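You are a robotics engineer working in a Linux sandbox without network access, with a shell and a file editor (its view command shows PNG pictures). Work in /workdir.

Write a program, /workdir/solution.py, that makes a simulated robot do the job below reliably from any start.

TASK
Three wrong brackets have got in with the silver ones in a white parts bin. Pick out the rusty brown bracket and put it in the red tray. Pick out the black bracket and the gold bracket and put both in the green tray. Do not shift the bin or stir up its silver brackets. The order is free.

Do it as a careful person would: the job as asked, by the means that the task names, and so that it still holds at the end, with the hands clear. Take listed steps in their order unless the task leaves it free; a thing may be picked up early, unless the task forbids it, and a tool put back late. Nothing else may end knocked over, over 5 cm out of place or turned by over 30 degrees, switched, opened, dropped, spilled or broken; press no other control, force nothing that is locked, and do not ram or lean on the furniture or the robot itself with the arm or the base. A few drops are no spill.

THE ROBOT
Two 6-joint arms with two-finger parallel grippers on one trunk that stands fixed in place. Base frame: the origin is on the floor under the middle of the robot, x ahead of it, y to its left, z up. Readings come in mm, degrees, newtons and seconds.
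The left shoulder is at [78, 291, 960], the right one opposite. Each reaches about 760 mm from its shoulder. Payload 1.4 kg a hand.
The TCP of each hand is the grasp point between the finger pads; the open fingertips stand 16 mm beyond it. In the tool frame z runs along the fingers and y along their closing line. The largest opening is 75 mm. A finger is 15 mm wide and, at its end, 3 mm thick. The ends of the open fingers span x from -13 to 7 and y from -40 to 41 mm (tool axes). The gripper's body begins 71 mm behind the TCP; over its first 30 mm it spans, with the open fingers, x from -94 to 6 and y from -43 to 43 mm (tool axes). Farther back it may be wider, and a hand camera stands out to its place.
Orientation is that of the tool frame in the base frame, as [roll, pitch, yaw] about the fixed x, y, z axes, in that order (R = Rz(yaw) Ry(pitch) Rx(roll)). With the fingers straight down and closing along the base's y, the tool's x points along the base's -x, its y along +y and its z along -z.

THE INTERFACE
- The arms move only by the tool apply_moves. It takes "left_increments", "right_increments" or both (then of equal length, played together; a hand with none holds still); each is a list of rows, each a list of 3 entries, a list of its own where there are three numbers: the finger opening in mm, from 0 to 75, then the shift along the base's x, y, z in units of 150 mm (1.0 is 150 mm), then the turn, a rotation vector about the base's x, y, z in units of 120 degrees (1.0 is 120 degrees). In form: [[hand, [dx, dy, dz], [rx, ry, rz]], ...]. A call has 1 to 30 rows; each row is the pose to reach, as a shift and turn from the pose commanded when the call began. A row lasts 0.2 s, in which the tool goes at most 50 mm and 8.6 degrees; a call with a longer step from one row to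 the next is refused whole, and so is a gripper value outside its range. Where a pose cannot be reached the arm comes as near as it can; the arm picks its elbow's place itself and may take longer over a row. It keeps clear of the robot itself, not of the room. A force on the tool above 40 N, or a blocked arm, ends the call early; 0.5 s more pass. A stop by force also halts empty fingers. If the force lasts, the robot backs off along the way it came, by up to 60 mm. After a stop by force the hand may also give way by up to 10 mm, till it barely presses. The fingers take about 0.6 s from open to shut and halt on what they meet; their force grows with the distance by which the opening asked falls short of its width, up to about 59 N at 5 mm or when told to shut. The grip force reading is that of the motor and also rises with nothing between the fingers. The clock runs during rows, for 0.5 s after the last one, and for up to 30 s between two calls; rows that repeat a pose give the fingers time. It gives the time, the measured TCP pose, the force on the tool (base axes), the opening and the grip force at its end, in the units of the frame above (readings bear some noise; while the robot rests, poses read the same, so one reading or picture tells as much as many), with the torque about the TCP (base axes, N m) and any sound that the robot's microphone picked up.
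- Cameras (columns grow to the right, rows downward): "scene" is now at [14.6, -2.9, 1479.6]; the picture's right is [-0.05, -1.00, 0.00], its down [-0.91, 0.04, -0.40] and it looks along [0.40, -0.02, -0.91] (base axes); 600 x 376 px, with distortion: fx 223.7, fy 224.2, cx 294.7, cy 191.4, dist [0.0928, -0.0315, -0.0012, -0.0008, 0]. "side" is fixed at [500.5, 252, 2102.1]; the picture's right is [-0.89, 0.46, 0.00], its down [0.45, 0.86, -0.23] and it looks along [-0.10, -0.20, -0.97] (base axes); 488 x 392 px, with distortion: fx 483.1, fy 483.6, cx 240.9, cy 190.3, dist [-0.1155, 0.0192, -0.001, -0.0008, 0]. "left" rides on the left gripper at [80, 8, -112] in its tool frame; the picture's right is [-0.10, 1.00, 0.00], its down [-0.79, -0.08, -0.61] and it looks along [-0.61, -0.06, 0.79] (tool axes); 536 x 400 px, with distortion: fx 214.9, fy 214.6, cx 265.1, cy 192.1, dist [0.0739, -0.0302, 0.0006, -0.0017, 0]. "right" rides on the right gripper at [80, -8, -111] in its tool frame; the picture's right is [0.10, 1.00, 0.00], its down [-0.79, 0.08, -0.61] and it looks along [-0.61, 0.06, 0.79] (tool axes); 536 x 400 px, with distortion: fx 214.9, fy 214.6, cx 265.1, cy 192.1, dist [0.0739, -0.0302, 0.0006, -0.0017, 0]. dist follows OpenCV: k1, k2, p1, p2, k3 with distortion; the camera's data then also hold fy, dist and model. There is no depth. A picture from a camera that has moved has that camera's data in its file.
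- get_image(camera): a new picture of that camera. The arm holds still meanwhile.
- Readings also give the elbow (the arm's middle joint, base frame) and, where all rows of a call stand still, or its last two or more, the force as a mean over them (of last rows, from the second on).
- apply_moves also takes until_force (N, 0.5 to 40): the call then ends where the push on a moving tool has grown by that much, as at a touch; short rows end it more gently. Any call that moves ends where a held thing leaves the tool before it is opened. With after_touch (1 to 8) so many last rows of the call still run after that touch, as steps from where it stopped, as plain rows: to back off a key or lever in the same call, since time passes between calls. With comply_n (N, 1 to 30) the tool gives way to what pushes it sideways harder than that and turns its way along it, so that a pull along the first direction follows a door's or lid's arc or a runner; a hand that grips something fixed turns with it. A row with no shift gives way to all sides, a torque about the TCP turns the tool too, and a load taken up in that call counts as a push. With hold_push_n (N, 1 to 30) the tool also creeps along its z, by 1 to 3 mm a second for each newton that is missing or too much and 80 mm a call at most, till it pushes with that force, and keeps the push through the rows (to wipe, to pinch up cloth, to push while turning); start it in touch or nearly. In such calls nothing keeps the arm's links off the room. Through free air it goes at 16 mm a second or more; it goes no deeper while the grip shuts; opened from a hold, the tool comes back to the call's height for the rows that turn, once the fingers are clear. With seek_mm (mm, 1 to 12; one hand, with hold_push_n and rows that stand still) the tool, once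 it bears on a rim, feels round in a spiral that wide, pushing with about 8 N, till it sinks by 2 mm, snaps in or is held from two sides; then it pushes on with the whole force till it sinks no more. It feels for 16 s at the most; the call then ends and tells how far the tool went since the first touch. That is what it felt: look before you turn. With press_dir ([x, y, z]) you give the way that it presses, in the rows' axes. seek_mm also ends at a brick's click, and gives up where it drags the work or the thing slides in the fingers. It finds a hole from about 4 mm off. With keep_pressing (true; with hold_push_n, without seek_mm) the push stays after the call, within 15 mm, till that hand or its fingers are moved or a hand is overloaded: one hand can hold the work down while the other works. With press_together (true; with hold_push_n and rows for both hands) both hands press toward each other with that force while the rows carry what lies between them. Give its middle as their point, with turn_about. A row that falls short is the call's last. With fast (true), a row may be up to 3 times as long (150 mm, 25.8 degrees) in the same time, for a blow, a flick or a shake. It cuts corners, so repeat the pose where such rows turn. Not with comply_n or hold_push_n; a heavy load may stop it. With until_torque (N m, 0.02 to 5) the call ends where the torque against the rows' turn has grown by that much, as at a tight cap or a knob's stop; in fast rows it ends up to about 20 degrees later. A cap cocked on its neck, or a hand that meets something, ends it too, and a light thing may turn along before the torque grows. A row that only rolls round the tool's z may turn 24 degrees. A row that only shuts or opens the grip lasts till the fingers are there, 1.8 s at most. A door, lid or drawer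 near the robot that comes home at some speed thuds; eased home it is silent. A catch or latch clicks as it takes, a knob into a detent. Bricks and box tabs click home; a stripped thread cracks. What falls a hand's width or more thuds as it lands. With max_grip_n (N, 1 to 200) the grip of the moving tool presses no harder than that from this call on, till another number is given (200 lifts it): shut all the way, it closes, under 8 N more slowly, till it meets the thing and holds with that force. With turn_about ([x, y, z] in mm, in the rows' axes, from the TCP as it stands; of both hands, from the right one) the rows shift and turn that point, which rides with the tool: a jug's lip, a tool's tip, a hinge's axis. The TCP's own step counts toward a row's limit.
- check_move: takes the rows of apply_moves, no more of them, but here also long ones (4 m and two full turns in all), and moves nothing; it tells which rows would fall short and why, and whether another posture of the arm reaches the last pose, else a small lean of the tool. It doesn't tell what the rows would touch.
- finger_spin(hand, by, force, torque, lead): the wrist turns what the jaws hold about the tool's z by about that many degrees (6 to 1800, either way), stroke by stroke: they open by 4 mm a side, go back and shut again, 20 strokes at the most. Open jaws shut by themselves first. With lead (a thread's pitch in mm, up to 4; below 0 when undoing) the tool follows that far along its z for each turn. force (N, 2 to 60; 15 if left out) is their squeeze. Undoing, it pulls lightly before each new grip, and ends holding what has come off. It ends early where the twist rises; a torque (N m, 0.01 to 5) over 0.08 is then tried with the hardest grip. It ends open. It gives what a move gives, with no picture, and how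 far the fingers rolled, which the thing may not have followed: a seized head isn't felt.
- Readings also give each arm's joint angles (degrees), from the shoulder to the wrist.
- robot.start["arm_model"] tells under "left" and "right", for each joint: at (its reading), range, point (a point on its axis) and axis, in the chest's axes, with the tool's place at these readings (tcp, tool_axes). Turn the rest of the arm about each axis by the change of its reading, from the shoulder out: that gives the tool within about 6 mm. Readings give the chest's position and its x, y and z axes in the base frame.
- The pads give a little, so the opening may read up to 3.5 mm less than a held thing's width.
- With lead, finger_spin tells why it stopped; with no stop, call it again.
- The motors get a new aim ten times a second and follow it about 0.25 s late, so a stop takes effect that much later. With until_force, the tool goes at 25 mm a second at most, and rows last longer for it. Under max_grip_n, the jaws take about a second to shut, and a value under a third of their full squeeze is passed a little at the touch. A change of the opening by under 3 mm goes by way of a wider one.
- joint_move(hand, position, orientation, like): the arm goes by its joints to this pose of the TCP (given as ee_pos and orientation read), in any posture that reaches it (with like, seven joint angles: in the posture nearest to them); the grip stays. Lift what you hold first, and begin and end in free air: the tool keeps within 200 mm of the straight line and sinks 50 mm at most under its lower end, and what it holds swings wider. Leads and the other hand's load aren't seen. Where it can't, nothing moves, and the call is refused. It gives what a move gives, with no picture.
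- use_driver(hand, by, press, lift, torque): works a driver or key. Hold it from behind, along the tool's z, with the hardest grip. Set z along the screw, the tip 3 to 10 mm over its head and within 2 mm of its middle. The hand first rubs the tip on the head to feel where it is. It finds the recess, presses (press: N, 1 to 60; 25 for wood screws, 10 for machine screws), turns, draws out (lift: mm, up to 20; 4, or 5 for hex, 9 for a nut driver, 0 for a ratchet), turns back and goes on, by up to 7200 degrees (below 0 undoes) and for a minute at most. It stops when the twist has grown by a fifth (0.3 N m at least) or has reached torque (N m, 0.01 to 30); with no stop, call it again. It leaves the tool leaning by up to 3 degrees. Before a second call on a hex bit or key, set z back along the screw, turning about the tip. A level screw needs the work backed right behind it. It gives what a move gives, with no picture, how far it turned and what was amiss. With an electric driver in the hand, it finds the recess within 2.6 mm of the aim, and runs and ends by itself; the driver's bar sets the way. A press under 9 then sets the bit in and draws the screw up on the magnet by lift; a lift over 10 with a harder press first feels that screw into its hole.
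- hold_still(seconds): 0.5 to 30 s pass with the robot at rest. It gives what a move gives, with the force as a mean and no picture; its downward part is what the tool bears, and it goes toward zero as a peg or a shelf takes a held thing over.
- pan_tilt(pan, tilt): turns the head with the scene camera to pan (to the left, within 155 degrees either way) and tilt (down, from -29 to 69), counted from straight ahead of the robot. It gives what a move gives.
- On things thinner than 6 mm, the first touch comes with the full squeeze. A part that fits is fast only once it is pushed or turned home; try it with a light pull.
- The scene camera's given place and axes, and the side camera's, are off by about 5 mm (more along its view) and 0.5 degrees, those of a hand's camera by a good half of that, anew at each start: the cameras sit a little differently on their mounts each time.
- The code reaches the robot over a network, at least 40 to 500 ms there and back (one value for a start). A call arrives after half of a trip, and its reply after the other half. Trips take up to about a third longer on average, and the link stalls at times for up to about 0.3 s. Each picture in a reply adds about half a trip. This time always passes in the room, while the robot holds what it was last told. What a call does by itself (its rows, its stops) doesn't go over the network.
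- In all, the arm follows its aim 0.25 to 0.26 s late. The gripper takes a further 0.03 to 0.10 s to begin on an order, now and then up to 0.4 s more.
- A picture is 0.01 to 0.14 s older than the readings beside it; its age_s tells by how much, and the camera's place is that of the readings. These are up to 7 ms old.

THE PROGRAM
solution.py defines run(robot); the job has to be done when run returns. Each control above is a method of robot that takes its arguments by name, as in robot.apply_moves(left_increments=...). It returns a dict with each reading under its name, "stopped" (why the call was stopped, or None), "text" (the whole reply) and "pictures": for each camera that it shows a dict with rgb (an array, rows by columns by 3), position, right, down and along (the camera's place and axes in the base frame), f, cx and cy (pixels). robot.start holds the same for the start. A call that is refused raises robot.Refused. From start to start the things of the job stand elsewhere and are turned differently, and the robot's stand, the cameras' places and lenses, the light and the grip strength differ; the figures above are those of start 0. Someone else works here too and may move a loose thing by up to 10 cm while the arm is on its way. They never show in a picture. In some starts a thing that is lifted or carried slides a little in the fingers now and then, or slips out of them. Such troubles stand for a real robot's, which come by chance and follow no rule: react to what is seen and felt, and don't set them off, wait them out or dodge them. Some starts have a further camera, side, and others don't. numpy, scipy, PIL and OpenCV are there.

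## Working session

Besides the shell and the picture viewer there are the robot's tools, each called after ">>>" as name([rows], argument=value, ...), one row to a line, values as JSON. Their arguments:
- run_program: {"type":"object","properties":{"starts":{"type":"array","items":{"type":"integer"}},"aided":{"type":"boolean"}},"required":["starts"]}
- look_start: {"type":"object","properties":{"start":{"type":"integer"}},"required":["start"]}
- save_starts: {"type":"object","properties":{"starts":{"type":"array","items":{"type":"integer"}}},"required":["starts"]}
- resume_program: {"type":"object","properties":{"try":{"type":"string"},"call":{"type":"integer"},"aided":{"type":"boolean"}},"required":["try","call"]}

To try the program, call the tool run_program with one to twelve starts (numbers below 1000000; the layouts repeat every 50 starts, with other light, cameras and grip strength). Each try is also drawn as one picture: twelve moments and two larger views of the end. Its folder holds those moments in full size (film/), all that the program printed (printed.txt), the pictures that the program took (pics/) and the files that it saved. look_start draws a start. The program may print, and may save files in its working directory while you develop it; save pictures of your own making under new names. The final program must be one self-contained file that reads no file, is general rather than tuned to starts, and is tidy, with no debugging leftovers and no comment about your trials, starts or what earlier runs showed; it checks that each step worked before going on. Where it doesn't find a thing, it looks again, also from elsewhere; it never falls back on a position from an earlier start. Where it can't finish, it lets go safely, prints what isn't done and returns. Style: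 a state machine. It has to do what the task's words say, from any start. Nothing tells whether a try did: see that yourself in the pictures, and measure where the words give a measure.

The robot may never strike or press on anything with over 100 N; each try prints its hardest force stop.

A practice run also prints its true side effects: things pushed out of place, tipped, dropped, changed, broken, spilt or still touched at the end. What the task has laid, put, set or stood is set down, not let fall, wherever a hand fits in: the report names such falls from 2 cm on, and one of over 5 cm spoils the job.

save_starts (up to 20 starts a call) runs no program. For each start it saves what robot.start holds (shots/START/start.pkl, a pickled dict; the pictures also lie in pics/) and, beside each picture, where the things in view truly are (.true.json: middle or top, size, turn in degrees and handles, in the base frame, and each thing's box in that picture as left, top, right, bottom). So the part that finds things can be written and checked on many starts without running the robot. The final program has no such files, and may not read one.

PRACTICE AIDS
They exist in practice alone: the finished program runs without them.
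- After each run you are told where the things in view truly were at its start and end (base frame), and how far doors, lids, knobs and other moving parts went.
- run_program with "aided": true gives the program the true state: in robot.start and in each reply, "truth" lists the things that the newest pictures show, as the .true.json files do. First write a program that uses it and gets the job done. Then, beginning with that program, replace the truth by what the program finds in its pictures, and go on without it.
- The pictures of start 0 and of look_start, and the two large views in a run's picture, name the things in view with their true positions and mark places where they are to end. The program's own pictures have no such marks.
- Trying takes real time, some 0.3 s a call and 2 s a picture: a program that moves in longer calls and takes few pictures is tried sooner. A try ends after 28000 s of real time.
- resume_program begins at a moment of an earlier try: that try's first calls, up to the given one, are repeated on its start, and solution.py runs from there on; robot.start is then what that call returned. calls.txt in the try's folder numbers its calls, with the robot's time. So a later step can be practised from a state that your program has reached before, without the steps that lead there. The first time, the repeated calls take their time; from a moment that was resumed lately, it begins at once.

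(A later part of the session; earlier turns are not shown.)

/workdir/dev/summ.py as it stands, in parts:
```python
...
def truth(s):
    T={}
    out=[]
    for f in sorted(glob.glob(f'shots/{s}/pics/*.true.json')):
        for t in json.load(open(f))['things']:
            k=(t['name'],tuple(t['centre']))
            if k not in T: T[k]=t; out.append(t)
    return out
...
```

```bash
cd /workdir && cat src/b_arm.py
```

```text
# ---------------------------------------------------------------- the arms

def finger_edges(opening):
    """The outline of both fingers as the hand's camera sees it, tool axes."""
    outline = [((7.4, 2.3, 15), (8.1, 5.8, -8), 10), ((8.1, 6.35, -12), (8.6, 17.4, -40), 14),
               ((-37, 1.1, -22), (-9, -0.1, 12), 12), ((7.3, 0.5, 15.1), (7.3, 1.2, 15.1), 2)]
    edges = []
    for side in (-1, 1):
        for start, end, count in outline:
            start, end = ((np.add(p, [0, opening / 2, 0])) * [1, side, 1] for p in (start, end))
            edges.append(signed([segment(start, end, count)], -side))
    return np.vstack(edges)


def hand_parts(opening):
    """Corner points of the convex parts of the hand, tool axes."""
    sections = {16: (-7, 2.5), -10: (-30, 6), -47: (-62, 24), -60: (-70, 30)}    # z: far x, thickness
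    parts = []
    for side in (-1, 1):
        rings = [[(x, side * (opening / 2 + y), z) for x in (8, far) for y in (0, thick if x > 0 else 2)]
                 for z, (far, thick) in sections.items()]
        parts += [np.array(a + b, float) for a, b in zip(rings, rings[1:])]
    parts.append(np.array([(x, y, z) for x in (10, -94) for y in (-45, 45) for z in (-54, -100)], float))
    return parts


class Chain:
    """The joints of one arm, from the robot's own model."""

    def __init__(self, start, side):
        model = start["arm_model"][side]
        chest = Pose(np.array(start["chest position"], float), np.array(start["chest axes"], float).T)
        self.used = [i for i, axis in enumerate(model["axis"]) if np.linalg.norm(axis) > 0.5]
        self.rest = np.array(model["at"], float)[self.used]
        self.points = chest.place(np.array(model["point"])[self.used])
        axes = np.array(model["axis"], float)[self.used] @ chest.axes.T
        self.axes = axes / np.linalg.norm(axes, axis=1, keepdims=True)
        self.tool = chest @ Pose(np.array(model["tcp"], float), turn(turn_of(np.array(model["tool_axes"]).T)))
        self.low, self.high = np.array(model["range"], float)[self.used].T + [[9], [-9]]
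        self.low[2] = 20.0      # the elbow stays bent

    def forward(self, angles):
        """The tool's pose, and how its place and turn change with each joint."""
        link = Pose(np.zeros(3), np.eye(3))
        axes, points = [], []
        for axis, point, spin in zip(self.axes, self.points, turn(self.axes * (angles - self.rest)[:, None])):
            axes.append(link.axes @ axis)
            points.append(link.place(point))
            link = link @ Pose(point - spin @ point, spin)
        tool = link @ self.tool
        return tool, np.vstack([np.radians(np.cross(axes, tool.at - np.array(points))).T, np.array(axes).T])

    def solve(self, pose, angles):
        """Joint angles for a pose, and by how much they miss it (a degree counts as 3 mm)."""
        scale = np.array([1, 1, 1, 3, 3, 3.0])
        for _ in range(30):
            tool, slopes = self.forward(angles)
            miss = scale * np.r_[pose.at - tool.at, turn_of(pose.axes @ tool.axes.T)]
            slopes = slopes * scale[:, None]
            pull = slopes.T @ miss
            slopes[:, ((angles <= self.low) & (pull < 0)) | ((angles >= self.high) & (pull > 0))] = 0
            step = np.linalg.solve(slopes.T @ slopes + 0.005 * np.eye(6), slopes.T @ miss)
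            size = np.abs(step).max()
            if size < 0.005:
                break
            angles = np.clip(angles + step * min(1.0, 25 / size), self.low, self.high)
        return angles, float(np.linalg.norm(miss))


class Interrupted(Exception):
    """A move ended before its goal."""


class Arm:
    """One arm with its gripper and camera. Poses are true ones: readings with the last correction."""

    LAG_RISING = np.array([0.2, 0.55, 0.42, 0.4, 0.42, 0.33])     # how far friction holds each joint back
    LAG_FALLING = np.array([0.2, 0.85, 0.55, 0.42, 0.42, 0.33])

    def __init__(self, robot, side):
        self.robot, self.side = robot, side
        self.chain = Chain(robot.start, side)
        self.base = self.chain.points[0] * [1, 1, 0]
        self.reply = robot.start
        self.opening = WIDE_OPEN
        self.aim = None                     # the commanded joint angles, where they are known
        self.level = np.eye(3)              # the reading's error of tilt ...
        self.rise = 0.0                     # ... and of height
        self.levelled_at = None
        self.mount = None                   # the camera's pose in the tool's axes
        self.calibrated = False

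    @property
    def read(self):
        axes = Rotation.from_euler("xyz", self.reply[self.side + "_orientation"], degrees=True).as_matrix()
        return Pose(np.array(self.reply[self.side + "_ee_pos"], float), axes)

    @property
    def pose(self):
        return Pose(self.read.at + self.rise * UP, self.level @ self.read.axes)

    @property
    def tip(self):
        return self.pose.place(TIP)

    @property
    def width(self):
        return float(self.reply[self.side + "_grip_width"])

    @property
    def angles(self):
        return np.array(self.reply[self.side + "_joint angles"], float)[self.chain.used]

    def as_read(self, pose):
        return Pose(pose.at - self.rise * UP, self.level.T @ pose.axes)

    def jump(self, pose):
        """Goes through free air to a pose that is given outright, so that the aim is known again."""
        angles, _ = self.chain.solve(self.as_read(pose), self.angles)
        goal, _ = self.chain.forward(angles)
        like = np.array(self.reply[self.side + "_joint angles"], float)
        like[self.chain.used] = angles
        self.reply = self.robot.joint_move(
            hand=self.side, position=goal.at.tolist(), like=like.tolist(),
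            orientation=Rotation.from_matrix(goal.axes).as_euler("xyz", degrees=True).tolist())
        self._settle(angles)

    def move(self, *poses, step=30.0, opening=None, wait=1):
        """Goes in straight lines through the poses, each joint led by its friction's lag."""
        self.opening = self.opening if opening is None else opening
        last = self.read
        angles = now = self.chain.solve(last, self.angles)[0]
        path = []
        for goal in map(self.as_read, poses):
            count = max(np.linalg.norm(goal.at - last.at) / step,
                        np.linalg.norm(turn_of(goal.axes @ last.axes.T)) / 6, 1)
            for share in np.linspace(0, 1, int(np.ceil(count)) + 1)[1:]:
                angles = self.chain.solve(last.toward(goal, share), angles)[0]
                path.append(angles)
            last = goal
        aims = []
        for angles in path:
            moved = np.clip((angles - now) / 0.15, -1, 1)
            aims.append(angles + moved * np.where(moved > 0, self.LAG_RISING, self.LAG_FALLING))
            now = np.clip(now, angles - 0.15, angles + 0.15)
        self._play(aims + aims[-1:] * wait)

    def grip(self, opening, wait=1):
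        self.opening = opening
        self._play([self.angles if self.aim is None else self.aim] * wait)

    def _play(self, aims):
        origin = self.angles if self.aim is None else self.aim
        path = [origin]
        for aim in aims:
            here, there = self.chain.forward(path[-1])[0], self.chain.forward(aim)[0]
            count = max(np.linalg.norm(there.at - here.at) / 44,
                        np.linalg.norm(turn_of(there.axes @ here.axes.T)) / 7.6, 1)
            path += list(np.linspace(path[-1], aim, int(np.ceil(count)) + 1)[1:])
        known = self.aim is not None
        for first in range(0, len(path) - 1, 30):
            poses = [self.chain.forward(angles)[0] for angles in path[first:first + 31]]
            rows = [[self.opening, ((p.at - poses[0].at) / 150).tolist(),
                     (turn_of(p.axes @ poses[0].axes.T) / 120).tolist()] for p in poses[1:]]
            self.reply = self.robot.apply_moves(**{self.side + "_increments": rows})
            self._settle(path[first + len(rows)] if known else None)

    def _settle(self, aim):
        self.aim = aim
        if self.reply["stopped"]:
            self.aim = None
            raise Interrupted(f"the {self.side} arm stopped: {self.reply['stopped']}")
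        if "out of reach" in self.reply["text"]:
            self.aim = None

    def look(self):
        """A picture from the hand, with the camera's best known pose and the hand masked out."""
        view = View(self.robot.get_image(camera=self.side)["pictures"][self.side])
        if not self.calibrated:
            self.mount = self.read.inverse() @ view.pose
            if self.width > WIDE_OPEN - 1.5:
                self._calibrate(view)
        view.pose = self.pose @ self.mount
        parts = [view.pixels(self.mount.local(part)) for part in hand_parts(self.width)]
        margin = 3 if self.calibrated else 15
        view.clear -= cv2.dilate(hull_mask(view.clear.shape, parts), np.ones((margin, margin), np.uint8))
        return view

    def _calibrate(self, view):
        """Corrects the camera's place on the hand by the outline of the wide open fingers."""
        fit = EdgeFit(view, view.rgb.mean(axis=2), self.mount, self.mount.at, [3, 1.5, 3, 0.3, 0.3, 0.3], 15)
        edges = finger_edges(WIDE_OPEN)
        fit.search(edges)
        share, _ = fit.refine(edges, (3, 2, 2))
        print('calib', self.side, fit.change.round(2), round(share,2))
        if share > 0.7:
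            self.mount, self.calibrated = fit.pose(), True

    def locate(self, view, box, wide=False):
        """Fits a box to the picture. Updates its pose and the arm's correction; False if it isn't there."""
        moved = 300.0 if self.levelled_at is None else np.linalg.norm(self.read.at - self.levelled_at)
        doubt = 1.0 if wide else float(np.clip(moved / 200, 0.3, 1.0))
        tool = box.frame.inverse() @ self.pose
        fit = EdgeFit(view, box.channel(view), tool @ self.mount, tool.at,
                      doubt * np.array([9, 9, 5, 2.5, 2.5, 3.5]), box.LEAST_STEP)
        fit.search(box.edges(fit.pose(), view)[::2])
        fit.refine(box.edges(fit.pose(), view), (4, 3))
        share, count = fit.refine(box.edges(fit.pose(), view), (2, 2))
        print('  locate', box.name, fit.change.round(1), round(share,2), count, round(fit.debug[4],2))
        self.fit = fit
        if share < box.LEAST_SHARE or count < 25:
            return False
        tool = fit.pose() @ self.mount.inverse()
        spin = self.read.axes @ tool.axes.T
        box.yaw = bearing([spin[0, 0] + spin[1, 1], spin[1, 0] - spin[0, 1]])
        box.xy = (self.read.at - turn(box.yaw * UP) @ tool.at)[:2]
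        tool = box.frame @ tool
        self.level, self.rise = tool.axes @ self.read.axes.T, tool.at[2] - self.read.at[2]
        self.levelled_at = self.read.at
        view.pose = self.pose @ self.mount
        return True
```

```bash
cd /workdir && cat src/c_box.py src/d_bracket.py
```

```text
# ---------------------------------------------------------------- the bin, the trays and the bench

class Support:
    """What a bracket can lie on. Its own axes have their origin on the bench."""

    FLOOR_Z = 0.0
    BLACK_IS_DARKER_BY = -0.35      # than the floor, at least; its sheen can outdo a shaded floor

    def __init__(self, name):
        self.name = name
        self.xy = None
        self.yaw = 0.0

    @property
    def frame(self):
        return Pose(np.array([*self.xy, BENCH_Z]), turn(self.yaw * UP))


class Bench(Support):
    BLACK_IS_DARKER_BY = 0.8

    def __init__(self, boxes):
        super().__init__("bench")
        self.xy, self.boxes = np.zeros(2), boxes

    def window(self, view):
        """The pixels that show the bench round about the camera's line of sight."""
        ahead = view.pose.at + 120 * heading(bearing(view.pose.axes[:, 2] + view.pose.axes[:, 1]))
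        tiles = [corners(20, 20, BENCH_Z) + ahead * [1, 1, 0] + shift
                 for shift in grid(range(-160, 161, 40), range(-160, 161, 40), [0])]
        solids = [box.frame.place(np.vstack([corners(*np.add(box.OUTER, 2), z) for z in (0, box.HEIGHT + 1)]))
                  for box in self.boxes if box.xy is not None]
        return view.covered_by(*tiles) * (1 - view.covered_by(*solids))


class Box(Support):
    """An open box that stands on the bench. Its sizes are half sizes."""

    def window(self, view):
        """The pixels that show the inside."""
        return view.covered_by(self.frame.place(corners(*np.subtract(self.OPENING, 1), self.HEIGHT)))

    def clearance(self, points):
        """The least distance of the points from the walls; below 0 where one is in a wall."""
        points = self.frame.local(points)
        across, z = np.abs(points[:, :2]), points[:, 2:]
        hollow = np.add(self.FLOOR, ramp(z, self.FLOOR_Z, self.HEIGHT) * np.subtract(self.OPENING, self.FLOOR))
        return np.c_[across - self.OUTER, z - self.HEIGHT, (hollow - across).min(axis=1)].max(axis=1).min()

    def matches(self, view, spots):
        """Up to three likely places of the box near these spots on the bench."""
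        evidence = self.evidence(view)
        bench = Pose(BENCH_Z * UP, np.eye(3))
        middles = bench.place(np.c_[spots, np.full(len(spots), (self.FLOOR_Z + self.HEIGHT) / 2)])
        hints = cv2.GaussianBlur((evidence - 0.5) * self.MIDDLE * view.clear, (0, 0), 3)
        spots = spots[(sample(hints, view.project(middles)[None])[0] > 0) & (view.pose.local(middles)[:, 2] > 50)]
        found = []
        while len(spots) and len(found) < 3:
            places = np.array([(*spot, yaw) for spot in spots[::len(spots) // 4000 + 1] for yaw in self.YAWS])
            best = match(view, evidence, view.clear, bench, self.PATTERN, places, SPOT_STEP)
            if best.contrast < self.LEAST_CONTRAST:
                break
            found.append(best)
            spots = spots[np.linalg.norm(spots - best.xy, axis=1) > 70]
        return found


class Bin(Box):
    OUTER, OPENING, FLOOR = (60.0, 63.5), (54.5, 58.0), (41.0, 45.0)
    HEIGHT, FLOOR_Z = 66.0, 40.0
    PATTERN = weighed(ring(58, 61, 66, 9), np.vstack([ring(49, 52, 66, 7), ring(25, 25, 50, 3)]))
    MIDDLE, YAWS, LEAST_CONTRAST = -1, range(0, 90, 15), 0.3
    LEAST_STEP = 0.04

    def evidence(self, view):
        """The rim is lighter than what is round it, the inside darker but not black, and neither has a colour."""
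        patch = (int(75 * view.focal[0] / (view.pose.at[2] - BENCH_Z - self.HEIGHT)) | 1,) * 2
        lightest = cv2.dilate(view.shade, np.ones(patch, np.uint8))
        relief = np.tanh((view.shade - cv2.blur(view.shade, patch)) / 0.25)
        return 0.5 + 0.5 * relief * view.grey * ramp(lightest - view.shade, 1.9, 1.4)

    def channel(self, view):
        return view.shade

    def edges(self, camera):
        """The rim, which is lighter than the inside, and the walls that face the camera."""
        inner = corners(*self.OPENING, self.HEIGHT)
        top, foot = corners(*self.OUTER, self.HEIGHT), corners(*self.OUTER, 0)
        facing = [np.cross(top[(i + 1) % 4] - top[i], UP) @ (camera.at - top[i]) > 1500 for i in range(4)]
        edges = []
        for i in range(4):
            j = (i + 1) % 4
            edges.append(signed([segment(inner[i], inner[j], 28)], 1))
            edges.append(signed([segment(top[i], top[j], 20)], -1 if facing[i] else 0))
            if facing[i]:
                edges.append(signed([segment(foot[i], foot[j], 16)], 0))
            if facing[i] != facing[j]:
                edges.append(signed([segment(foot[j], top[j], 10)], 0))
        return np.vstack(edges)


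class Tray(Box):
    OUTER, OPENING, FLOOR, FOOT = (52.5, 37.5), (49.5, 34.5), (48.0, 33.0), (51.0, 36.0)
    HEIGHT, FLOOR_Z = 28.0, 3.8
    PATTERN = weighed(np.vstack([ring(48, 33, 26, 6), ring(46, 31, 6, 4), ring(20, 12, 4, 2)]),
                      np.vstack([ring(60, 45, 28, 6), ring(59, 44, 0, 6)]))
    MIDDLE, YAWS, LEAST_CONTRAST = 1, range(0, 180, 30), 0.3
    LEAST_STEP = 0.06

    def __init__(self, colour):
        super().__init__(colour + " tray")
        self.red = colour == "red"

    def evidence(self, view):
        redness, yellowness = view.red_over_green, view.green_over_blue
        tint = np.minimum(redness, redness + yellowness) if self.red else np.minimum(-redness, yellowness)
        return ramp(tint, 0.15, 0.35)

    def channel(self, view):
        """The darkness in a band that the tray swallows."""
        return -view.rgb[..., 1 if self.red else 0] / 100

    def edges(self, camera):
        """The outline against the bench: the foot of the walls that face the camera, the top of the others."""
        top, foot = corners(*self.OUTER, self.HEIGHT), corners(*self.FOOT, 0)
        edges = []
        for i in range(4):
            j = (i + 1) % 4
            facing = np.cross(top[j] - top[i], top[i] - foot[i]) @ (camera.at - top[i]) > 0
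            outline = foot if facing else top
            edges.append(signed([segment(outline[i], outline[j], 24)[1:-1]], -1))
        return np.vstack(edges)


# ---------------------------------------------------------------- the brackets

def bracket_pattern(axes):
    """A bracket, 34 by 14 by 9 and bent like a Z, as it rests on a floor after being turned by axes."""
    def flats(us, vs):
        points = grid(us, vs, [0])
        points[:, 2] = np.where(points[:, 0] > 0, 4.2, -3.2)
        return points

    lengths = [-15.5, -12, -6, -2, 2, 6, 12, 15.5]
    inside = np.vstack([flats(lengths, [-5.6, 5.6]), flats([-15.5, -2, 2, 15.5], [-2, 2]), grid([0], [-5.6, 0, 5.6], [0])])
    outside = np.vstack([flats(lengths, [-9, 9]), flats([-19.5, 19.5], [-5, -2, 2, 5])])
    inside, outside = inside @ axes.T, outside @ axes.T
    lift = (1.3 - inside[:, 2].min()) * UP
    return weighed(inside + lift, outside + lift)


@dataclass
class Sighting:
    """Where a bracket lies, in the axes of its support."""
    contrast: float
    support: Support
    xy: np.ndarray
    yaw: float

    @property
    def floor(self):
        return self.support.frame.place([*self.xy, self.support.FLOOR_Z])

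    @property
    def heading(self):
        return self.support.yaw + self.yaw


class Bracket:
    RESTS = [(bracket_pattern(np.eye(3)), 1.0), (bracket_pattern(turn([0, 24, 0])), 0.96),     # pattern, weight
             (bracket_pattern(turn([90, 0, 0])), 0.9), (bracket_pattern(turn([-90, 0, 0])), 0.9)]
    LEAST_CONTRAST = 0.5

    def __init__(self, colour, tray):
        self.colour, self.tray = colour, tray
        self.seen = None
        self.done = False

    def evidence(self, view, window, support):
        """How much each pixel looks like this bracket, from 0 to 1."""
        red, yellow = view.red_over_green, view.green_over_blue
        if self.colour == "gold":
            return ramp(yellow, 0.2, 0.35) * ramp(red, -0.35, -0.15) * ramp(yellow - 1.6 * red, -0.05, 0.15)
        if self.colour == "rusty":
            return ramp(red, 0.15, 0.3) * ramp(yellow - 1.6 * red, 0.1, -0.1) * ramp(yellow - 0.2 * red, 0.0, 0.15)
        darker = np.median(view.shade[window > 0]) - view.shade
        bluer = np.median(yellow[window > 0]) - yellow
        return view.grey * ramp(darker - support.BLACK_IS_DARKER_BY, -0.1, 0.1) * ramp(darker + 7 * bluer, 0.25, 0.7)

    def sight(self, view, support):
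        """The best match for this bracket on a support, or None."""
        window = support.window(view) * view.clear
        if window.sum() < 300:
            return None
        evidence = self.evidence(view, window, support)
        pixels = np.argwhere(cv2.GaussianBlur(evidence * window, (0, 0), 1.5) > 0.6)[:, ::-1]
        if len(pixels) < 20:
            return None
        rng = np.random.default_rng(0)
        floor = support.frame.shifted(support.FLOOR_Z * UP)
        spots = floor.local(view.on_level(pixels[rng.integers(len(pixels), size=4000)], floor.at[2] + 5))
        places = np.c_[spots[:, :2] + rng.normal(size=(len(spots), 2)) * 3, rng.uniform(-180, 180, len(spots))]
        best, _ = max(((match(view, evidence, window, floor, pattern, places, 4.0), weight)
                       for pattern, weight in self.RESTS), key=lambda pair: pair[0].merit * pair[1])
        return Sighting(best.contrast, support, best.xy, best.yaw) if best.contrast > self.LEAST_CONTRAST else None
```

```bash
cd /workdir && cat dev/gather.py dev/wrap.py dev/data.py dev/seq.py dev/calls.py dev/t9.py dev/t10.py dev/summ.py dev/mk.sh; ls runs runs/008_start1
```

```text
def note(tag, a, **k): NOTES.append(dict(tag=tag, i=len(REC.log)-1, side=a.side, pose=(a.pose.at, a.pose.axes), mount=(a.mount.at,a.mount.axes), width=a.width, **k))
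def run(robot):
    T={t['name']:t for t in robot.start['truth']}
    arms={s:Arm(robot,s) for s in ('left','right')}
    def park(a):
        sg=1 if a.side=='left' else -1
        return Pose(a.base+230*heading(sg*45)+1000*UP, tool_axes(sg*45,15))
    for a in arms.values(): a.jump(park(a))
    b=T['white parts bin']['centre']
    robot.pan_tilt(pan=bearing(b),tilt=58)
    r=robot.get_image(camera='scene')
    def upd():
        for t in REC.log[-1][2]['truth']:
            n=t['name']
            if n=='steel bracket': continue
            if n in T and 'bracket' not in n and np.linalg.norm(np.subtract(t['centre'],T[n]['centre']))>1.5: print('MOVED',n,T[n]['centre'],t['centre'],T[n]['yaw'],t['yaw'])
            T[n]=t
    def mk(box,n,dy=0): box.xy=np.array(T[n]['centre'][:2]); box.yaw=T[n]['yaw']+dy; return box
    upd()
    for name,tn,off in (('rusty bracket','reject tray',0),('yellow zinc bracket','pass tray',-21),('black bracket','pass tray',21)):
        B=mk(Bin('bin'),'white parts bin',90); tray=mk(Tray(tn,0 if off==0 else 1),tn)
        loc=B.frame.local(T[name]['centre'])*[1,1,0]+[-2,0,B.FLOOR_Z]
        a=min(arms.values(),key=lambda a:max(np.linalg.norm(a.base[:2]-B.xy),np.linalg.norm(a.base[:2]-tray.xy)))
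        for o in arms.values():
            if o is not a and np.linalg.norm(o.read.at-park(o).at)>30: o.move(o.pose.shifted(30*UP),park(o),step=40)
        def lean(p,yaw,h):
            for l in range(15,46,3):
                q,m=a.chain.solve(tip_pose(p+h*UP,tool_axes(yaw,l)),a.chain.rest)
                if m<1 and q[2]>35: break
            return l
        l=lean(B.frame.place(loc),B.yaw,55)
        P=lambda h:tip_pose(B.frame.place(loc)+h*UP,tool_axes(B.yaw,l))
        def see(tag,box):
            v=a.look(); upd(); ok=a.locate(v,box) or a.locate(v,box,True)
            if not ok:
                mk(box,'white parts bin' if box.name=='bin' else box.name, 90 if box.name=='bin' else 0); ok=a.locate(v,box,True); print('RELOC',ok)
            note(tag,a,ok=ok,box=(box.name,box.xy,box.yaw))
            print(tag,ok,'tip in box',box.frame.local(a.tip).round(1),'lean',l,'level',turn_of(a.level).round(1),round(a.rise,1),'w',a.width,'F',a.reply[a.side+'_contact_force'],T[name]['centre'],T[name]['yaw'],T[name]['tilt'])
        print('==',name,a.side,loc)
        if not a.calibrated:
            a.move(P(65),step=40,opening=75); see('calib',B)
            a.grip(40,4); see('calib40',B)
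        a.move(P(50),opening=25,wait=3); see('hover',B)
        if np.linalg.norm(B.frame.local(a.tip)[:2]-loc[:2])>12: a.move(P(50)); see('hover',B)
        a.move(P(28),step=10); see('mid',B)
        a.move(P(13),step=8); see('low',B)
        a.move(P(0.5),step=5); see('down',B)
        if B.frame.local(a.tip)[2]>43.5: a.move(P(0),step=5); see('down2',B)
        a.grip(0); see('grip',B); h0=B.frame.local(a.tip)[2]-40
        a.move(P(20),P(50),step=10); see('lift',B)
        z=a.tip[2]
        spot=lambda:tray.frame.place([off,0,tray.FLOOR_Z])
        rad=bearing(spot()-a.base); dy=rad+wrap(tray.yaw-rad,90)-tray.yaw; yaw=lambda:tray.yaw+dy
        l=lean(spot(),yaw(),80)
        Q=lambda h:tip_pose(spot()+h*UP,tool_axes(yaw(),l))
        a.move(Q(z-782.5)); see('tray_hi',tray)
        if np.linalg.norm(a.tip[:2]-spot()[:2])>18: a.move(Q(z-782.5)); see('tray_hi',tray)
        a.move(Q(35),step=15); see('tray_mid',tray)
        a.move(Q(12),step=10); see('tray_low',tray)
        a.move(Q(max(h0,0)+.5),step=5); see('tray_down',tray)
        a.grip(22,2)
        a.move(Q(25),Q(85),step=15); see('tray_after',tray)
    for a in arms.values(): a.move(a.pose.shifted(30*UP),park(a),step=40)
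    robot.get_image(camera='scene')

import pickle as _pk
_run = run
class _Rec:
    def __init__(s, r): s._r = r; s.start = r.start; s.Refused = r.Refused; s.log = [('start', {}, r.start)]
    def __getattr__(s, n):
        f = getattr(s._r, n)
        def g(**k):
            o = f(**k); s.log.append((n, k, o)); return o
        return g
NOTES = []
def run(robot):
    rec = _Rec(robot); globals()['REC'] = rec
    try: _run(rec)
    finally: _pk.dump((rec.log, NOTES), open('log.pkl', 'wb'))
import pickle,sys,glob,time
exec(''.join(open(f).read() for f in sorted(glob.glob('src/[a-d]_*.py'))))
np.set_printoptions(suppress=True,precision=1,linewidth=200)
def views(runs,tags):
    for run in runs:
        log,notes=pickle.load(open(run+'/log.pkl','rb'))
        for n in notes:
            if n['tag'] in tags and n.get('ok',True):
                r=log[n['i']][2]; v=View(r['pictures'][n['side']])
                tool=Pose(*n['pose']); mount=Pose(*n['mount']); v.pose=tool@mount
                v.clear-=cv2.dilate(v.covered_by(*map(tool.place,hand_parts(n['width']))),np.ones((3,3),np.uint8))
                name,xy,yaw=n['box']
                b=Bin('bin') if name=='bin' else Tray('green' if name=='pass tray' else 'red')
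                b.xy,b.yaw=xy,yaw
                yield run,n,v,b,{t['name']:t for t in r['truth']}
RUNS=sorted(glob.glob('runs/008_*'))+['runs/007_start0']
NAMES={'rusty':'rusty bracket','gold':'yellow zinc bracket','black':'black bracket'}
def tile(ims,w,path='dev/m.png'):
    ims=list(ims)
    while len(ims)%w: ims.append(ims[0]*0)
    cv2.imwrite(path,np.vstack([np.hstack(ims[i:i+w]) for i in range(0,len(ims),w)]))
import sys,pickle,cv2,numpy as np
run=sys.argv[1]; a=int(sys.argv[2]); b=int(sys.argv[3])
log,notes=pickle.load(open(f'runs/{run}/log.pkl','rb'))
ims=[]
for n in notes[a:b]:
    p=log[n['i']][2]['pictures'][n['side']]
    im=p['rgb'][:,:,::-1].copy()
    im=cv2.resize(im,(536,400))[0:320,60:480].copy()
    cv2.putText(im,f"{n['i']} {n['tag']}",(5,20),0,0.6,(0,255,255),2)
    ims.append(im)
while len(ims)%4: ims.append(ims[0]*0)
cv2.imwrite('dev/m.png',np.vstack([np.hstack(ims[i:i+4]) for i in range(0,len(ims),4)]))
import sys,pickle,numpy as np
run=sys.argv[1]; a=int(sys.argv[2]); b=int(sys.argv[3])
log,notes=pickle.load(open(f'runs/{run}/log.pkl','rb'))
tags={n['i']:n['tag'] for n in notes}
for i in range(a,min(b,len(log))):
    n,k,r=log[i]
    if n=='get_image': print(i,'img',k,tags.get(i)); continue
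    side=k.get('hand') or ('left' if 'left_increments' in k else 'right')
    rows=k.get(side+'_increments',[])
    print(i,n,side,len(rows),'t',r['clock'],r[side+'_ee_pos'],r[side+'_orientation'],'J',r[side+'_joint angles'],'F',r[side+'_contact_force'],'w',r[side+'_grip_width'],r['stopped'])
    print('     ',' | '.join(l for l in r['text'].split('\n') if not l.startswith(('left_','right_','clock','chest','head')))[:400])
from data import *
Bracket.LEAST_CONTRAST=0.0
res={}
for run,n,v,b,T in views(RUNS,sys.argv[1].split(',')):
    bt=T.get('white parts bin' if b.name=='bin' else 'pass tray' if b.name[0]=='g' else 'reject tray')
    if not bt: continue
    F=Pose(np.array([*bt['centre'][:2],780]),turn((bt['yaw']+(90 if b.name=='bin' else 0))*UP))
    for c in NAMES:
        k=Bracket(c,None); s=k.sight(v,b); t=T.get(NAMES[c])
        loc=F.local(t['centre']) if t else None
        there=t and abs(loc[0])<55 and abs(loc[1])<55 and loc[2]<50
        if there:
            e=(s.xy-loc[:2],wrap(s.yaw+F.axes[1,0]*0+bearing(F.axes[:,0])-t['yaw'],180)) if s else (np.array([99,99]),0)
            res.setdefault((c,n['tag']),[]).append((s.contrast if s else 0,*e[0],e[1]))
            if not s or s.contrast<0.6 or np.abs(e[0]).max()>2.5 or abs(e[1])>6: print('  ',run[14:],n['i'],n['tag'],c,s and round(s.contrast,2),e[0],round(e[1]))
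        else: res.setdefault((c,'absent'),[]).append((s.contrast if s else 0,0,0,0))
for k,r in sorted(res.items()):
    r=np.array(r); print(k,len(r),'score min %.2f med %.2f max %.2f'%(r[:,0].min(),np.median(r[:,0]),r[:,0].max()),'err med',np.median(r[:,1:],0),'absmax',np.abs(r[:,1:]).max(0))
from data import *
from summ import truth
sp=grid(range(-100,800,10),range(-900,900,10),[0])[:,:2]
d=np.minimum(np.linalg.norm(sp-[60,300],axis=1),np.linalg.norm(sp-[60,-300],axis=1)); sp=sp[(d<700)&(d>150)&(np.linalg.norm(sp,axis=1)>250)]
Bin.LEAST_CONTRAST=0.25
def test(tag,pic,T):
    v=View(pic); s=tag; b=Bin('bin'); t=T['white parts bin']
    for q in b.matches(v,sp):
        e=np.linalg.norm(q.xy-t['centre'][:2]); b.xy,b.yaw=q.xy,q.yaw
        cam=b.frame.inverse()@v.pose
        fit=EdgeFit(v,v.shade,cam,np.array([0,0,66.]),[3,3,2,.3,.3,2],b.LEAST_STEP)
        sh=fit.refine(b.edges(cam),(2,1.5,1.5))
        w=b.window(v); px=(np.linalg.norm(cam.at)/v.focal[0])**2
        ar=[(Bracket(c,None).evidence(v,w,b)*w).sum()*px for c in ('gold','rusty')]
        s+=' | %s %.2f sh %.2f g %3d r %3d'%('OK' if e<25 else '--',q.contrast,sh[0],*ar)
    print(s)
for run in RUNS[:10]:
    log,notes=pickle.load(open(run+'/log.pkl','rb'))
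    T={t['name']:t for t in truth(int(run[14:]))}
    test('%4s'%run[14:],log[4][2]['pictures']['scene'],T)
    if run[-1] in '89': test('side',log[0][2]['pictures']['side'],T)
    test(' end',log[-1][2]['pictures']['scene'],{t['name']:t for t in log[-1][2]['truth']+[T['white parts bin']][:run[14:]!='10']} if run[14:]!='10' else {'white parts bin':{'centre':[541,102]}})
z=[]
for s in range(40):
    st=pickle.load(open(f'shots/{s}/start.pkl','rb')); z.append([st['left_ee_pos'][2],st['right_ee_pos'][2],st['left_grip_width'],*st['head pan, tilt']])
print(np.min(z,0),np.max(z,0))
import pickle, json, glob, numpy as np
def truth(s):
    T={}
    out=[]
    for f in sorted(glob.glob(f'shots/{s}/pics/*.true.json')):
        for t in json.load(open(f))['things']:
            k=(t['name'],tuple(t['centre']))
            if k not in T: T[k]=t; out.append(t)
    return out
if __name__=='__main__':
  for s in range(30,40):
    st=pickle.load(open(f'shots/{s}/start.pkl','rb'))
    print('---',s,list(st['pictures']),st['left_ee_pos'],st['right_ee_pos'],st['chest position'],st['head pan, tilt'])
    T=truth(s)
    for t in sorted(T,key=lambda t:t['name']):
        if t['name']!='steel bracket': print('   ',t['name'],t['centre'],t['size'],t['yaw'],t['tilt'],t['foot_top_z'])
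    print('    steel',sum(t['name']=='steel bracket' for t in T))
cd /workdir; (sed '/^if __name__/,$d' dev/kin.py; cat dev/base.py $1) > solution.py
runs:
004_start0
005_start0
005_start4
006_start11
006_start6
006_start9
007_start0
008_start1
008_start10
008_start15
008_start2
008_start27
008_start28
008_start3
008_start39
008_start5
008_start8
009_start10
010_start10
011_start10

runs/008_start1:
calls.txt
film
film.png
log.pkl
pics
printed.txt
solution.py
```

```bash
cd /workdir && python - <<'E'
import pickle, numpy as np
s=pickle.load(open('shots/0/start.pkl','rb'))
for k,v in s.items():
    if k=='pictures':
        for c,p in v.items(): print(c,{a:(b if a!='rgb' else b.shape) for a,b in p.items()})
    elif k=='text': print(k, v[:300])
    else: print(k,v)
E
cat runs/008_start1/printed.txt | head -80; cat runs/008_start1/calls.txt | head -70
```

```text
stopped None
text clock: 0.0
left_ee_pos: [293.7, 160.9, 1023.9]
left_orientation: [180.0, 0.5, 179.9]
left_contact_force: [-0.1, -0.8, -0.6]
left_torque: [0.05, 0.03, 0.03]
left_grip_width: 74.7
left_grip_force: 0.0
left_joint angles: [26.8, 8.7, 0.0, 85.1, 85.7, 90.3, 26.6]
left_elbow: [112.2, 272.9, 1222.1]
right_
clock 0.0
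left_ee_pos [293.7, 160.9, 1023.9]
left_orientation [180.0, 0.5, 179.9]
left_contact_force [-0.1, -0.8, -0.6]
left_torque [0.05, 0.03, 0.03]
left_grip_width 74.7
left_grip_force 0.0
left_joint angles [26.8, 8.7, 0.0, 85.1, 85.7, 90.3, 26.6]
left_elbow [112.2, 272.9, 1222.1]
right_ee_pos [259.8, -79.5, 999.6]
right_orientation [179.5, -0.2, -179.8]
right_contact_force [0.0, -0.2, 0.4]
right_torque [0.0, -0.03, -0.01]
right_grip_width 75.1
right_grip_force 0.1
right_joint angles [41.9, 12.4, 0.0, 86.3, 81.1, 89.5, 41.6]
right_elbow [116.7, -249.3, 1217.0]
chest position [0.2, 0.1, 960.2]
chest axes [[1.0, -0.0002, 0.0], [0.0002, 1.0, 0.0], [0.0, 0.0, 1.0]]
head pan, tilt [-2.8, 66.1]
scene {'position': array([  14.6,   -2.9, 1479.6]), 'right': array([-0.0484, -0.9988,  0.    ]), 'down': array([-0.9135,  0.0443, -0.4044]), 'along': array([ 0.404 , -0.0196, -0.9146]), 'f': 223.7, 'cx': 294.7, 'cy': 191.4, 'fy': 224.2, 'dist': array([ 0.0928, -0.0315, -0.0012, -0.0008,  0.    ]), 'model': 'radial', 'age_s': 0.038, 'rgb': (376, 600, 3)}
right {'position': array([ 180.1,  -89.3, 1111.1]), 'right': array([-0.1021,  0.9947,  0.0097]), 'down': array([0.7892, 0.0751, 0.6096]), 'along': array([ 0.6056,  0.07  , -0.7926]), 'f': 214.9, 'cx': 265.1, 'cy': 192.1, 'fy': 214.6, 'dist': array([ 0.0739, -0.0302,  0.0006, -0.0017,  0.    ]), 'model': 'radial', 'age_s': 0.02, 'rgb': (400, 536, 3)}
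left {'position': array([ 213. ,  168.3, 1134.7]), 'right': array([0.0994, 0.9951, 0.0012]), 'down': array([ 0.7821, -0.0788,  0.6181]), 'along': array([ 0.6152, -0.0605, -0.7861]), 'f': 214.9, 'cx': 265.1, 'cy': 192.1, 'fy': 214.6, 'dist': array([ 0.0739, -0.0302,  0.0006, -0.0017,  0.    ]), 'model': 'radial', 'age_s': 0.03, 'rgb': (400, 536, 3)}
side {'position': array([ 500.5,  252. , 2102.1]), 'right': array([-0.8873,  0.4612,  0.    ]), 'down': array([ 0.4493,  0.8645, -0.2252]), 'along': array([-0.1039, -0.1998, -0.9743]), 'f': 483.1, 'cx': 240.9, 'cy': 190.3, 'fy': 483.6, 'dist': array([-0.1155,  0.0192, -0.001 , -0.0008,  0.    ]), 'model': 'radial', 'age_s': 0.086, 'rgb': (392, 488, 3)}
arm_model {'left': {'at': [26.76, 8.74, 0.0, 85.05, 85.75, 90.25, 26.63], 'range': [[-148.0, 173.0], [-88.0, 118.0], [0.0, 0.0], [2.0, 175.0], [-88.0, 88.0], [2.0, 178.0], [-118.0, 118.0]], 'point': [[60.0, 300.0, -40.9], [77.8, 291.0, 0.0], [77.8, 291.0, 0.0], [113.7, 272.9, 260.9], [335.5, 161.0, 304.6], [371.3, 143.0, 230.9], [336.4, 160.8, 195.3]], 'axis': [[0.0, 0.0, -1.0], [0.4503, 0.8929, 0.0], [0.0, 0.0, 0.0], [0.4503, 0.8929, 0.0], [0.4503, 0.8929, 0.0], [0.8929, -0.4503, 0.008], [-0.0091, -0.0003, 1.0]], 'slides': [False, False, False, False, False, False, False], 'tcp': [293.6, 160.9, 63.9], 'tool_axes': [[-1.0, 0.0023, -0.0091], [0.0023, 1.0, 0.0004], [0.0091, 0.0003, -1.0]]}, 'right': {'at': [41.89, 12.42, 0.0, 86.28, 81.09, 89.49, 41.64], 'range': [[-148.0, 173.0], [-88.0, 118.0], [0.0, 0.0], [2.0, 175.0], [-88.0, 88.0], [2.0, 178.0], [-118.0, 118.0]], 'point': [[60.0, -300.0, -40.9], [74.9, -286.6, 0.0], [74.9, -286.6, 0.0], [117.2, -248.7, 257.8], [304.2, -81.0, 280.1], [333.8, -54.4, 206.2], [304.3, -80.5, 170.8]], 'axis': [[0.0, 0.0, 1.0], [-0.6676, 0.7445, 0.0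], [0.0, 0.0, 0.0], [-0.6676, 0.7445, 0.0], [-0.6676, 0.7445, 0.0], [-0.7445, -0.6676, -0.0037], [-0.0032, 0.0091, -1.0]], 'slides': [False, False, False, False, False, False, False], 'tcp': [259.9, -79.5, 39.9], 'tool_axes': [[-1.0, -0.0043, 0.0032], [-0.0042, 1.0, 0.0091], [-0.0032, 0.0091, -1.0]]}}
== rusty bracket right [-26.  27.  40.]
calib right [-1.2  -1.15 -0.18  0.    0.26  0.17] 0.93
calib True tip in box [-29.6  33.8 113.2] lean 27 level [ 2.2 -1.2 -0. ] 3.6 w 74.9 F [-0.4, -0.8, 1.1] [426.0, 97.0, 824.0] 0.0 0
calib40 True tip in box [-30.4  32.6 111.2] lean 27 level [ 2.1 -1.2  0. ] 3.1 w 40.0 F [-4.2, -5.2, -0.4] [426.0, 97.0, 824.0] 0.0 0
hover True tip in box [-27.3  30.6  94.2] lean 27 level [ 2.2 -1.2 -0. ] 2.9 w 25.2 F [-4.3, -3.3, -0.5] [426.0, 97.0, 824.0] 0.0 0
mid True tip in box [-24.6  28.7  71. ] lean 27 level [ 2.  -1.3  0. ] 2.5 w 25.2 F [2.1, 3.9, 1.5] [426.0, 97.0, 824.0] 0.0 0
low True tip in box [-26.   28.   52.9] lean 27 level [ 2.1 -1.3  0. ] 2.3 w 25.2 F [-1.3, -0.4, 1.2] [426.0, 97.0, 824.0] 0.0 0
down True tip in box [-25.3  27.8  41.9] lean 27 level [ 2.  -1.2 -0. ] 2.3 w 25.2 F [2.0, 1.9, 0.7] [426.0, 97.0, 824.0] 0.0 0
grip True tip in box [-25.   27.4  41.9] lean 27 level [ 2.  -1.2 -0. ] 2.2 w 13.2 F [2.3, 2.4, 1.2] [426.0, 98.0, 825.0] 0.0 0
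lift True tip in box [-26.6  26.4  89.9] lean 27 level [ 2.2 -1.3 -0. ] 3.6 w 13.2 F [-9.6, -13.2, -3.2] [425.0, 97.0, 872.0] 0.0 0
tray_hi True tip in box [ 0.8  6.7 91.6] lean 15 level [ 1.  -5.3 -0. ] 5.2 w 13.2 F [-6.6, -3.2, -0.9] [511.0, -164.0, 873.0] -8.0 11
tray_mid True tip in box [ 1.5 -3.6 39. ] lean 15 level [ 0.8 -4.5 -0. ] 4.7 w 13.2 F [-6.2, -1.3, 1.0] [518.0, -164.0, 820.0] -7.0 15
tray_low True tip in box [-0.7 -1.1 14.2] lean 15 level [ 0.4 -3.5  0. ] 4.9 w 13.2 F [1.9, -0.1, 0.9] [515.0, -166.0, 795.0] -7.0 14
tray_down True tip in box [-0.3 -0.2  7.4] lean 15 level [ 0.6 -3.3 -0. ] 4.6 w 13.2 F [6.2, 1.3, 0.1] [514.0, -165.0, 789.0] -6.0 14
tray_after True tip in box [ 0.5  3.1 87.7] lean 15 level [ 0.7 -4.3 -0. ] 4.3 w 22.4 F [6.3, 1.9, 0.0] [512.0, -166.0, 788.0] -7.0 0
== yellow zinc bracket left [-26. -27.  40.]
calib left [ 0.92  0.98 -0.92 -0.2   0.09 -0.04] 0.99
calib True tip in box [-27.2  -8.8 102.2] lean 15 level [3.5 4.6 0. ] -5.0 w 74.9 F [-5.5, 4.3, -1.8] [426.0, 43.0, 824.0] 0.0 0
calib40 True tip in box [-27.2  -9.2 101.9] lean 15 level [3.7 4.7 0. ] -5.4 w 40.0 F [-2.9, 3.2, -0.7] [426.0, 43.0, 824.0] 0.0 0
hover True tip in box [-25.7 -25.7  86.7] lean 15 level [3.7 4.7 0. ] -8.9 w 25.3 F [5.8, -3.7, -0.1] [426.0, 43.0, 824.0] 0.0 0
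mid True tip in box [-25.3 -27.4  68.5] lean 15 level [ 3.9  4.6 -0. ] -8.1 w 25.3 F [1.0, -0.7, 3.5] [426.0, 43.0, 824.0] 0.0 0
low True tip in box [-25.2 -27.1  53.3] lean 15 level [3.9 4.8 0. ] -8.4 w 25.3 F [-0.1, -0.6, 2.0] [426.0, 43.0, 824.0] 0.0 0
down True tip in box [-25.  -27.4  42. ] lean 15 level [ 4.   4.8 -0. ] -8.4 w 25.3 F [0.4, 0.7, 1.7] [426.0, 43.0, 824.0] 0.0 0
grip True tip in box [-25.2 -26.9  41.6] lean 15 level [4.1 4.8 0. ] -8.5 w 13.6 F [1.6, -0.8, 3.1] [426.0, 43.0, 824.0] 0.0 0
lift True tip in box [-26.1 -27.3  88.3] lean 15 level [ 4.   4.7 -0. ] -9.2 w 13.6 F [1.0, -0.1, -2.2] [425.0, 43.0, 871.0] 0.0 0
tray_hi True tip in box [-19.  -11.   98.6] lean 15 level [-0.   5.7 -0. ] 0.7 w 13.6 F [-4.6, -0.2, -1.4] [450.0, 326.0, 877.0] 43.0 5
tray_mid True tip in box [-24.7  -1.9  35.3] lean 15 level [ 0.   5.2 -0. ] -1.3 w 13.6 F [0.3, 0.1, 1.7] [456.0, 338.0, 815.0] 44.0 1
tray_low True tip in box [-20.8   0.4  14.5] lean 15 level [-0.1  5.2 -0. ] -1.6 w 13.6 F [-4.3, -0.7, 0.5] [461.0, 337.0, 795.0] 43.0 1
tray_down True tip in box [-20.3   0.3   7.8] lean 15 level [-0.4  5.   0. ] -1.6 w 13.6 F [-1.7, -0.4, 2.9] [462.0, 337.0, 789.0] 44.0 1
MOVED pass tray [466.0, 313.0, 794.0] [464.0, 316.0, 794.0] -46.0 -46.0
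tray_after True tip in box [-17.2   4.3  89. ] lean 15 level [-0.7  4.9 -0. ] -1.1 w 21.6 F [1.2, 0.6, -1.5] [461.0, 339.0, 788.0] 44.0 0
== black bracket left [-26.   0.  40.]
hover True tip in box [-25.1  19.3  85.9] lean 15 level [ 3.4  4.9 -0. ] -6.3 w 24.6 F [-4.0, 3.2, -0.2] [426.0, 70.0, 824.0] 0.0 0
hover True tip in box [-25.1  -1.2  88.7] lean 15 level [3.7 4.8 0. ] -8.0 w 24.6 F [-0.5, 0.4, -0.5] [426.0, 70.0, 824.0] 0.0 0
mid True tip in box [-26.2  -0.2  69.1] lean 15 level [3.6 4.7 0. ] -7.2 w 24.6 F [-0.1, -0.1, 0.6] [426.0, 70.0, 824.0] 0.0 0
low True tip in box [-26.4  -0.2  52.7] lean 15 level [3.4 4.8 0. ] -7.2 w 24.6 F [-0.3, 0.7, 1.4] [426.0, 70.0, 824.0] 0.0 0
down True tip in box [-25.4   1.   42. ] lean 15 level [ 3.4  4.7 -0. ] -7.0 w 24.6 F [-4.3, 1.7, 2.1] [426.0, 70.0, 824.0] 0.0 0
grip True tip in box [-25.    0.4  42. ] lean 15 level [3.5 4.8 0. ] -7.4 w 13.2 F [-0.9, 0.5, 2.5] [426.0, 70.0, 825.0] 0.0 0
lift True tip in box [-25.6  -0.2  88.3] lean 15 level [ 3.5  4.9 -0. ] -8.5 w 13.2 F [0.1, -0.4, -2.8] [425.0, 70.0, 871.0] 0.0 1
tray_hi True tip in box [19.9 -2.4 93.6] lean 15 level [0.  5.1 0. ] -3.1 w 13.2 F [-3.8, 0.4, -1.8] [476.0, 300.0, 875.0] 43.0 4
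tray_mid True tip in box [18.9  1.1 37.3] lean 15 level [ 0.8  5.5 -0. ] -3.3 w 13.2 F [0.5, 0.6, 1.3] [478.0, 304.0, 820.0] 44.0 2
tray_low True tip in box [20.5 -1.3 13.8] lean 15 level [ 0.3  5.  -0. ] -3.0 w 13.2 F [-1.2, 0.4, 1.3] [478.0, 301.0, 796.0] 44.0 2
tray_down True tip in box [22.   1.6  7.1] lean 15 level [-0.1  4.6 -0. ] -2.6 w 13.2 F [-1.9, 1.2, 1.1] [482.0, 302.0, 789.0] 44.0 2
tray_after True tip in box [22.4  2.2 86.5] lean 15 level [-0.2  4.8  0. ] -3.6 w 22.0 F [1.4, 0.3, -2.4] [481.0, 303.0, 788.0] 44.0 0
1 1.6 s joint_move
2 3.4 s joint_move
3 4.7 s pan_tilt
4 4.7 s get_image
5 8.9 s apply_moves
6 9.0 s get_image
7 11.5 s apply_moves
8 11.6 s get_image
9 13.6 s apply_moves
10 13.8 s get_image
11 15.8 s apply_moves
12 15.9 s get_image
13 17.8 s apply_moves
14 17.9 s get_image
15 19.8 s apply_moves
16 19.8 s get_image
17 21.2 s apply_moves
18 21.3 s get_image
19 23.5 s apply_moves
20 23.6 s get_image
21 26.8 s apply_moves
22 26.9 s get_image
23 28.8 s apply_moves
24 28.9 s get_image
25 30.5 s apply_moves
26 30.6 s get_image
27 32.0 s apply_moves
28 32.1 s get_image
29 34.4 s apply_moves
30 36.4 s apply_moves
31 36.5 s get_image
32 40.0 s apply_moves
33 43.2 s apply_moves
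34 43.3 s get_image
35 45.6 s apply_moves
36 45.7 s get_image
37 47.5 s apply_moves
38 47.6 s get_image
39 49.2 s apply_moves
40 49.3 s get_image
41 51.0 s apply_moves
42 51.0 s get_image
43 52.9 s apply_moves
44 53.0 s get_image
45 54.4 s apply_moves
46 54.5 s get_image
47 56.7 s apply_moves
48 56.8 s get_image
49 60.3 s apply_moves
50 60.4 s get_image
51 62.5 s apply_moves
52 62.6 s get_image
53 64.3 s apply_moves
54 64.4 s get_image
55 65.9 s apply_moves
56 66.0 s get_image
57 67.4 s apply_moves
58 69.5 s apply_moves
59 69.5 s get_image
60 73.0 s apply_moves
61 73.1 s get_image
62 74.6 s apply_moves
63 74.7 s get_image
64 76.7 s apply_moves
65 76.7 s get_image
66 78.7 s apply_moves
67 78.7 s get_image
68 80.7 s apply_moves
69 80.7 s get_image
70 82.2 s apply_moves
```

```bash
cd /workdir && python dev/seq.py 008_start1 0 12 && cd dev && python - <<'E'
import os; os.chdir('..')
import sys; sys.path.insert(0,'dev')
from summ import truth
import pickle
for s in range(40):
    T={t['name']:t for t in truth(s)}
    st=pickle.load(open(f'shots/{s}/start.pkl','rb'))
    f=lambda n:('(%4d,%4d) %4d'%(*T[n]['centre'][:2],T[n]['yaw']) if n in T else '       ?        ')
    print('%2d'%s,'bin',f('white parts bin'),'red',f('reject tray'),'green',f('pass tray'),'side' in st['pictures'], sorted(set(T)-{'white parts bin','reject tray','pass tray','steel bracket','rusty bracket','black bracket','yellow zinc bracket'}))
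E
```

```text
 0 bin ( 450,  20)  -90 red ( 428,-223)    8 green ( 391, 257)  125 True []
 1 bin ( 450,  70)  -90 red ( 511,-165)   83 green ( 466, 313)  -46 True []
 2 bin ( 500, -30)  -90 red ( 491,-188)   51 green ( 529, 153)   12 True []
 3 bin ( 450,  70)  -90 red ( 390,-174)  156 green ( 439, 355)  162 True []
 4 bin ( 450,  20)  -90 red ( 479,-135) -130 green ( 379, 201) -144 True []
 5 bin ( 550,  20)  -90 red ( 448,-213) -150 green ( 642, 174)  -35 True []
 6 bin ( 450,  20)  -90 red ( 437,-139)  -73 green ( 470, 308)  102 True []
 7 bin ( 500,  20)  -90 red ( 461,-119) -101 green ( 494, 182) -174 True []
 8 bin ( 550,  20)  -90 red ( 474,-217) -113 green ( 471, 257)  136 True []
 9 bin ( 450,  70)  -90 red ( 517,-186)  112 green ( 474, 277) -167 True []
10 bin ( 550,  20)  -90 red ( 466,-232)  113 green ( 536, 272)  178 True []
11 bin ( 450,  20)  -90 red ( 495,-135)  -76 green ( 473, 290)  110 True []
12 bin ( 450,  70)  -90 red ( 493,-125)   21 green ( 423, 289)  112 True []
13 bin ( 500,  20)  -90 red ( 460,-170)   40 green ( 552, 163)  -86 True []
14 bin ( 450, -30)  -90 red ( 458,-242)   90 green ( 563, 113)  -43 True []
15 bin ( 500,  70)  -90 red ( 453, -74) -115 green ( 563, 270)   68 True []
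16 bin ( 450,  70)  -90 red ( 537, -88)  127 green ( 401, 321)    2 True []
17 bin ( 500, -30)  -90 red ( 434,-252)   48 green ( 517, 120)  -47 True []
18 bin ( 500, -30)  -90 red ( 446,-211)  124 green ( 434, 174)   -1 True []
19 bin ( 450,  20)  -90 red ( 498,-259)  173 green ( 481, 247)    6 True []
20 bin ( 450,  20)  -90 red ( 362,-201)  145 green ( 501, 253)   32 True []
21 bin ( 450,  20)  -90 red ( 432,-196)  -37 green ( 359, 172)  -30 True []
22 bin ( 400,  20)  -90 red ( 473,-183)  -26 green ( 411, 211)   41 True []
23 bin ( 450,  20)  -90 red ( 434,-147) -172 green ( 397, 228)   -6 True []
24 bin ( 450,  20)  -90 red ( 566,-203)   -7 green ( 342, 258) -173 True []
25 bin ( 450,  20)  -90 red ( 504,-188)  -56 green ( 355, 175)   18 True []
26 bin ( 450,  70)  -90 red ( 360, -89) -164 green ( 406, 311)   53 True []
27 bin ( 500,  70)  -90 red ( 459,-188) -166 green ( 413, 273) -130 True []
28 bin ( 304, 332)  -45 red ( 409,  93)  132 green ( 136, 537) -118 True []
29 bin ( 450,  20)  -90 red ( 392,-160)   70 green ( 478, 270)   98 True []
30 bin ( 450,  20)  -90 red ( 393,-242)  100 green ( 386, 165)  -67 True []
31 bin ( 450,  20)  -90 red ( 380,-209)  -64 green ( 512, 217)  -52 True []
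32 bin ( 450, -30)  -90 red ( 370,-204)  108 green ( 507, 190)  115 True []
33 bin ( 400,  20)  -90 red ( 489,-203)    1 green ( 431, 298)   38 True []
34 bin ( 500, -30)  -90 red ( 496,-262)  -62 green ( 522, 152) -146 True []
35 bin ( 450,  70)  -90 red ( 428,-143)   91 green ( 384, 214) -107 True []
36 bin ( 450,  20)  -90 red ( 392,-241) -171 green ( 507, 235)   94 True []
37 bin ( 400,  20)  -90 red ( 305,-116)  155 green ( 385, 279)   30 True []
38 bin ( 400, -30)  -90 red ( 495,-192) -105 green ( 453, 127)   52 True []
39 bin ( 332,-304) -135 red ( 209,-499)  -16 green ( 429, -90)   68 True []
```

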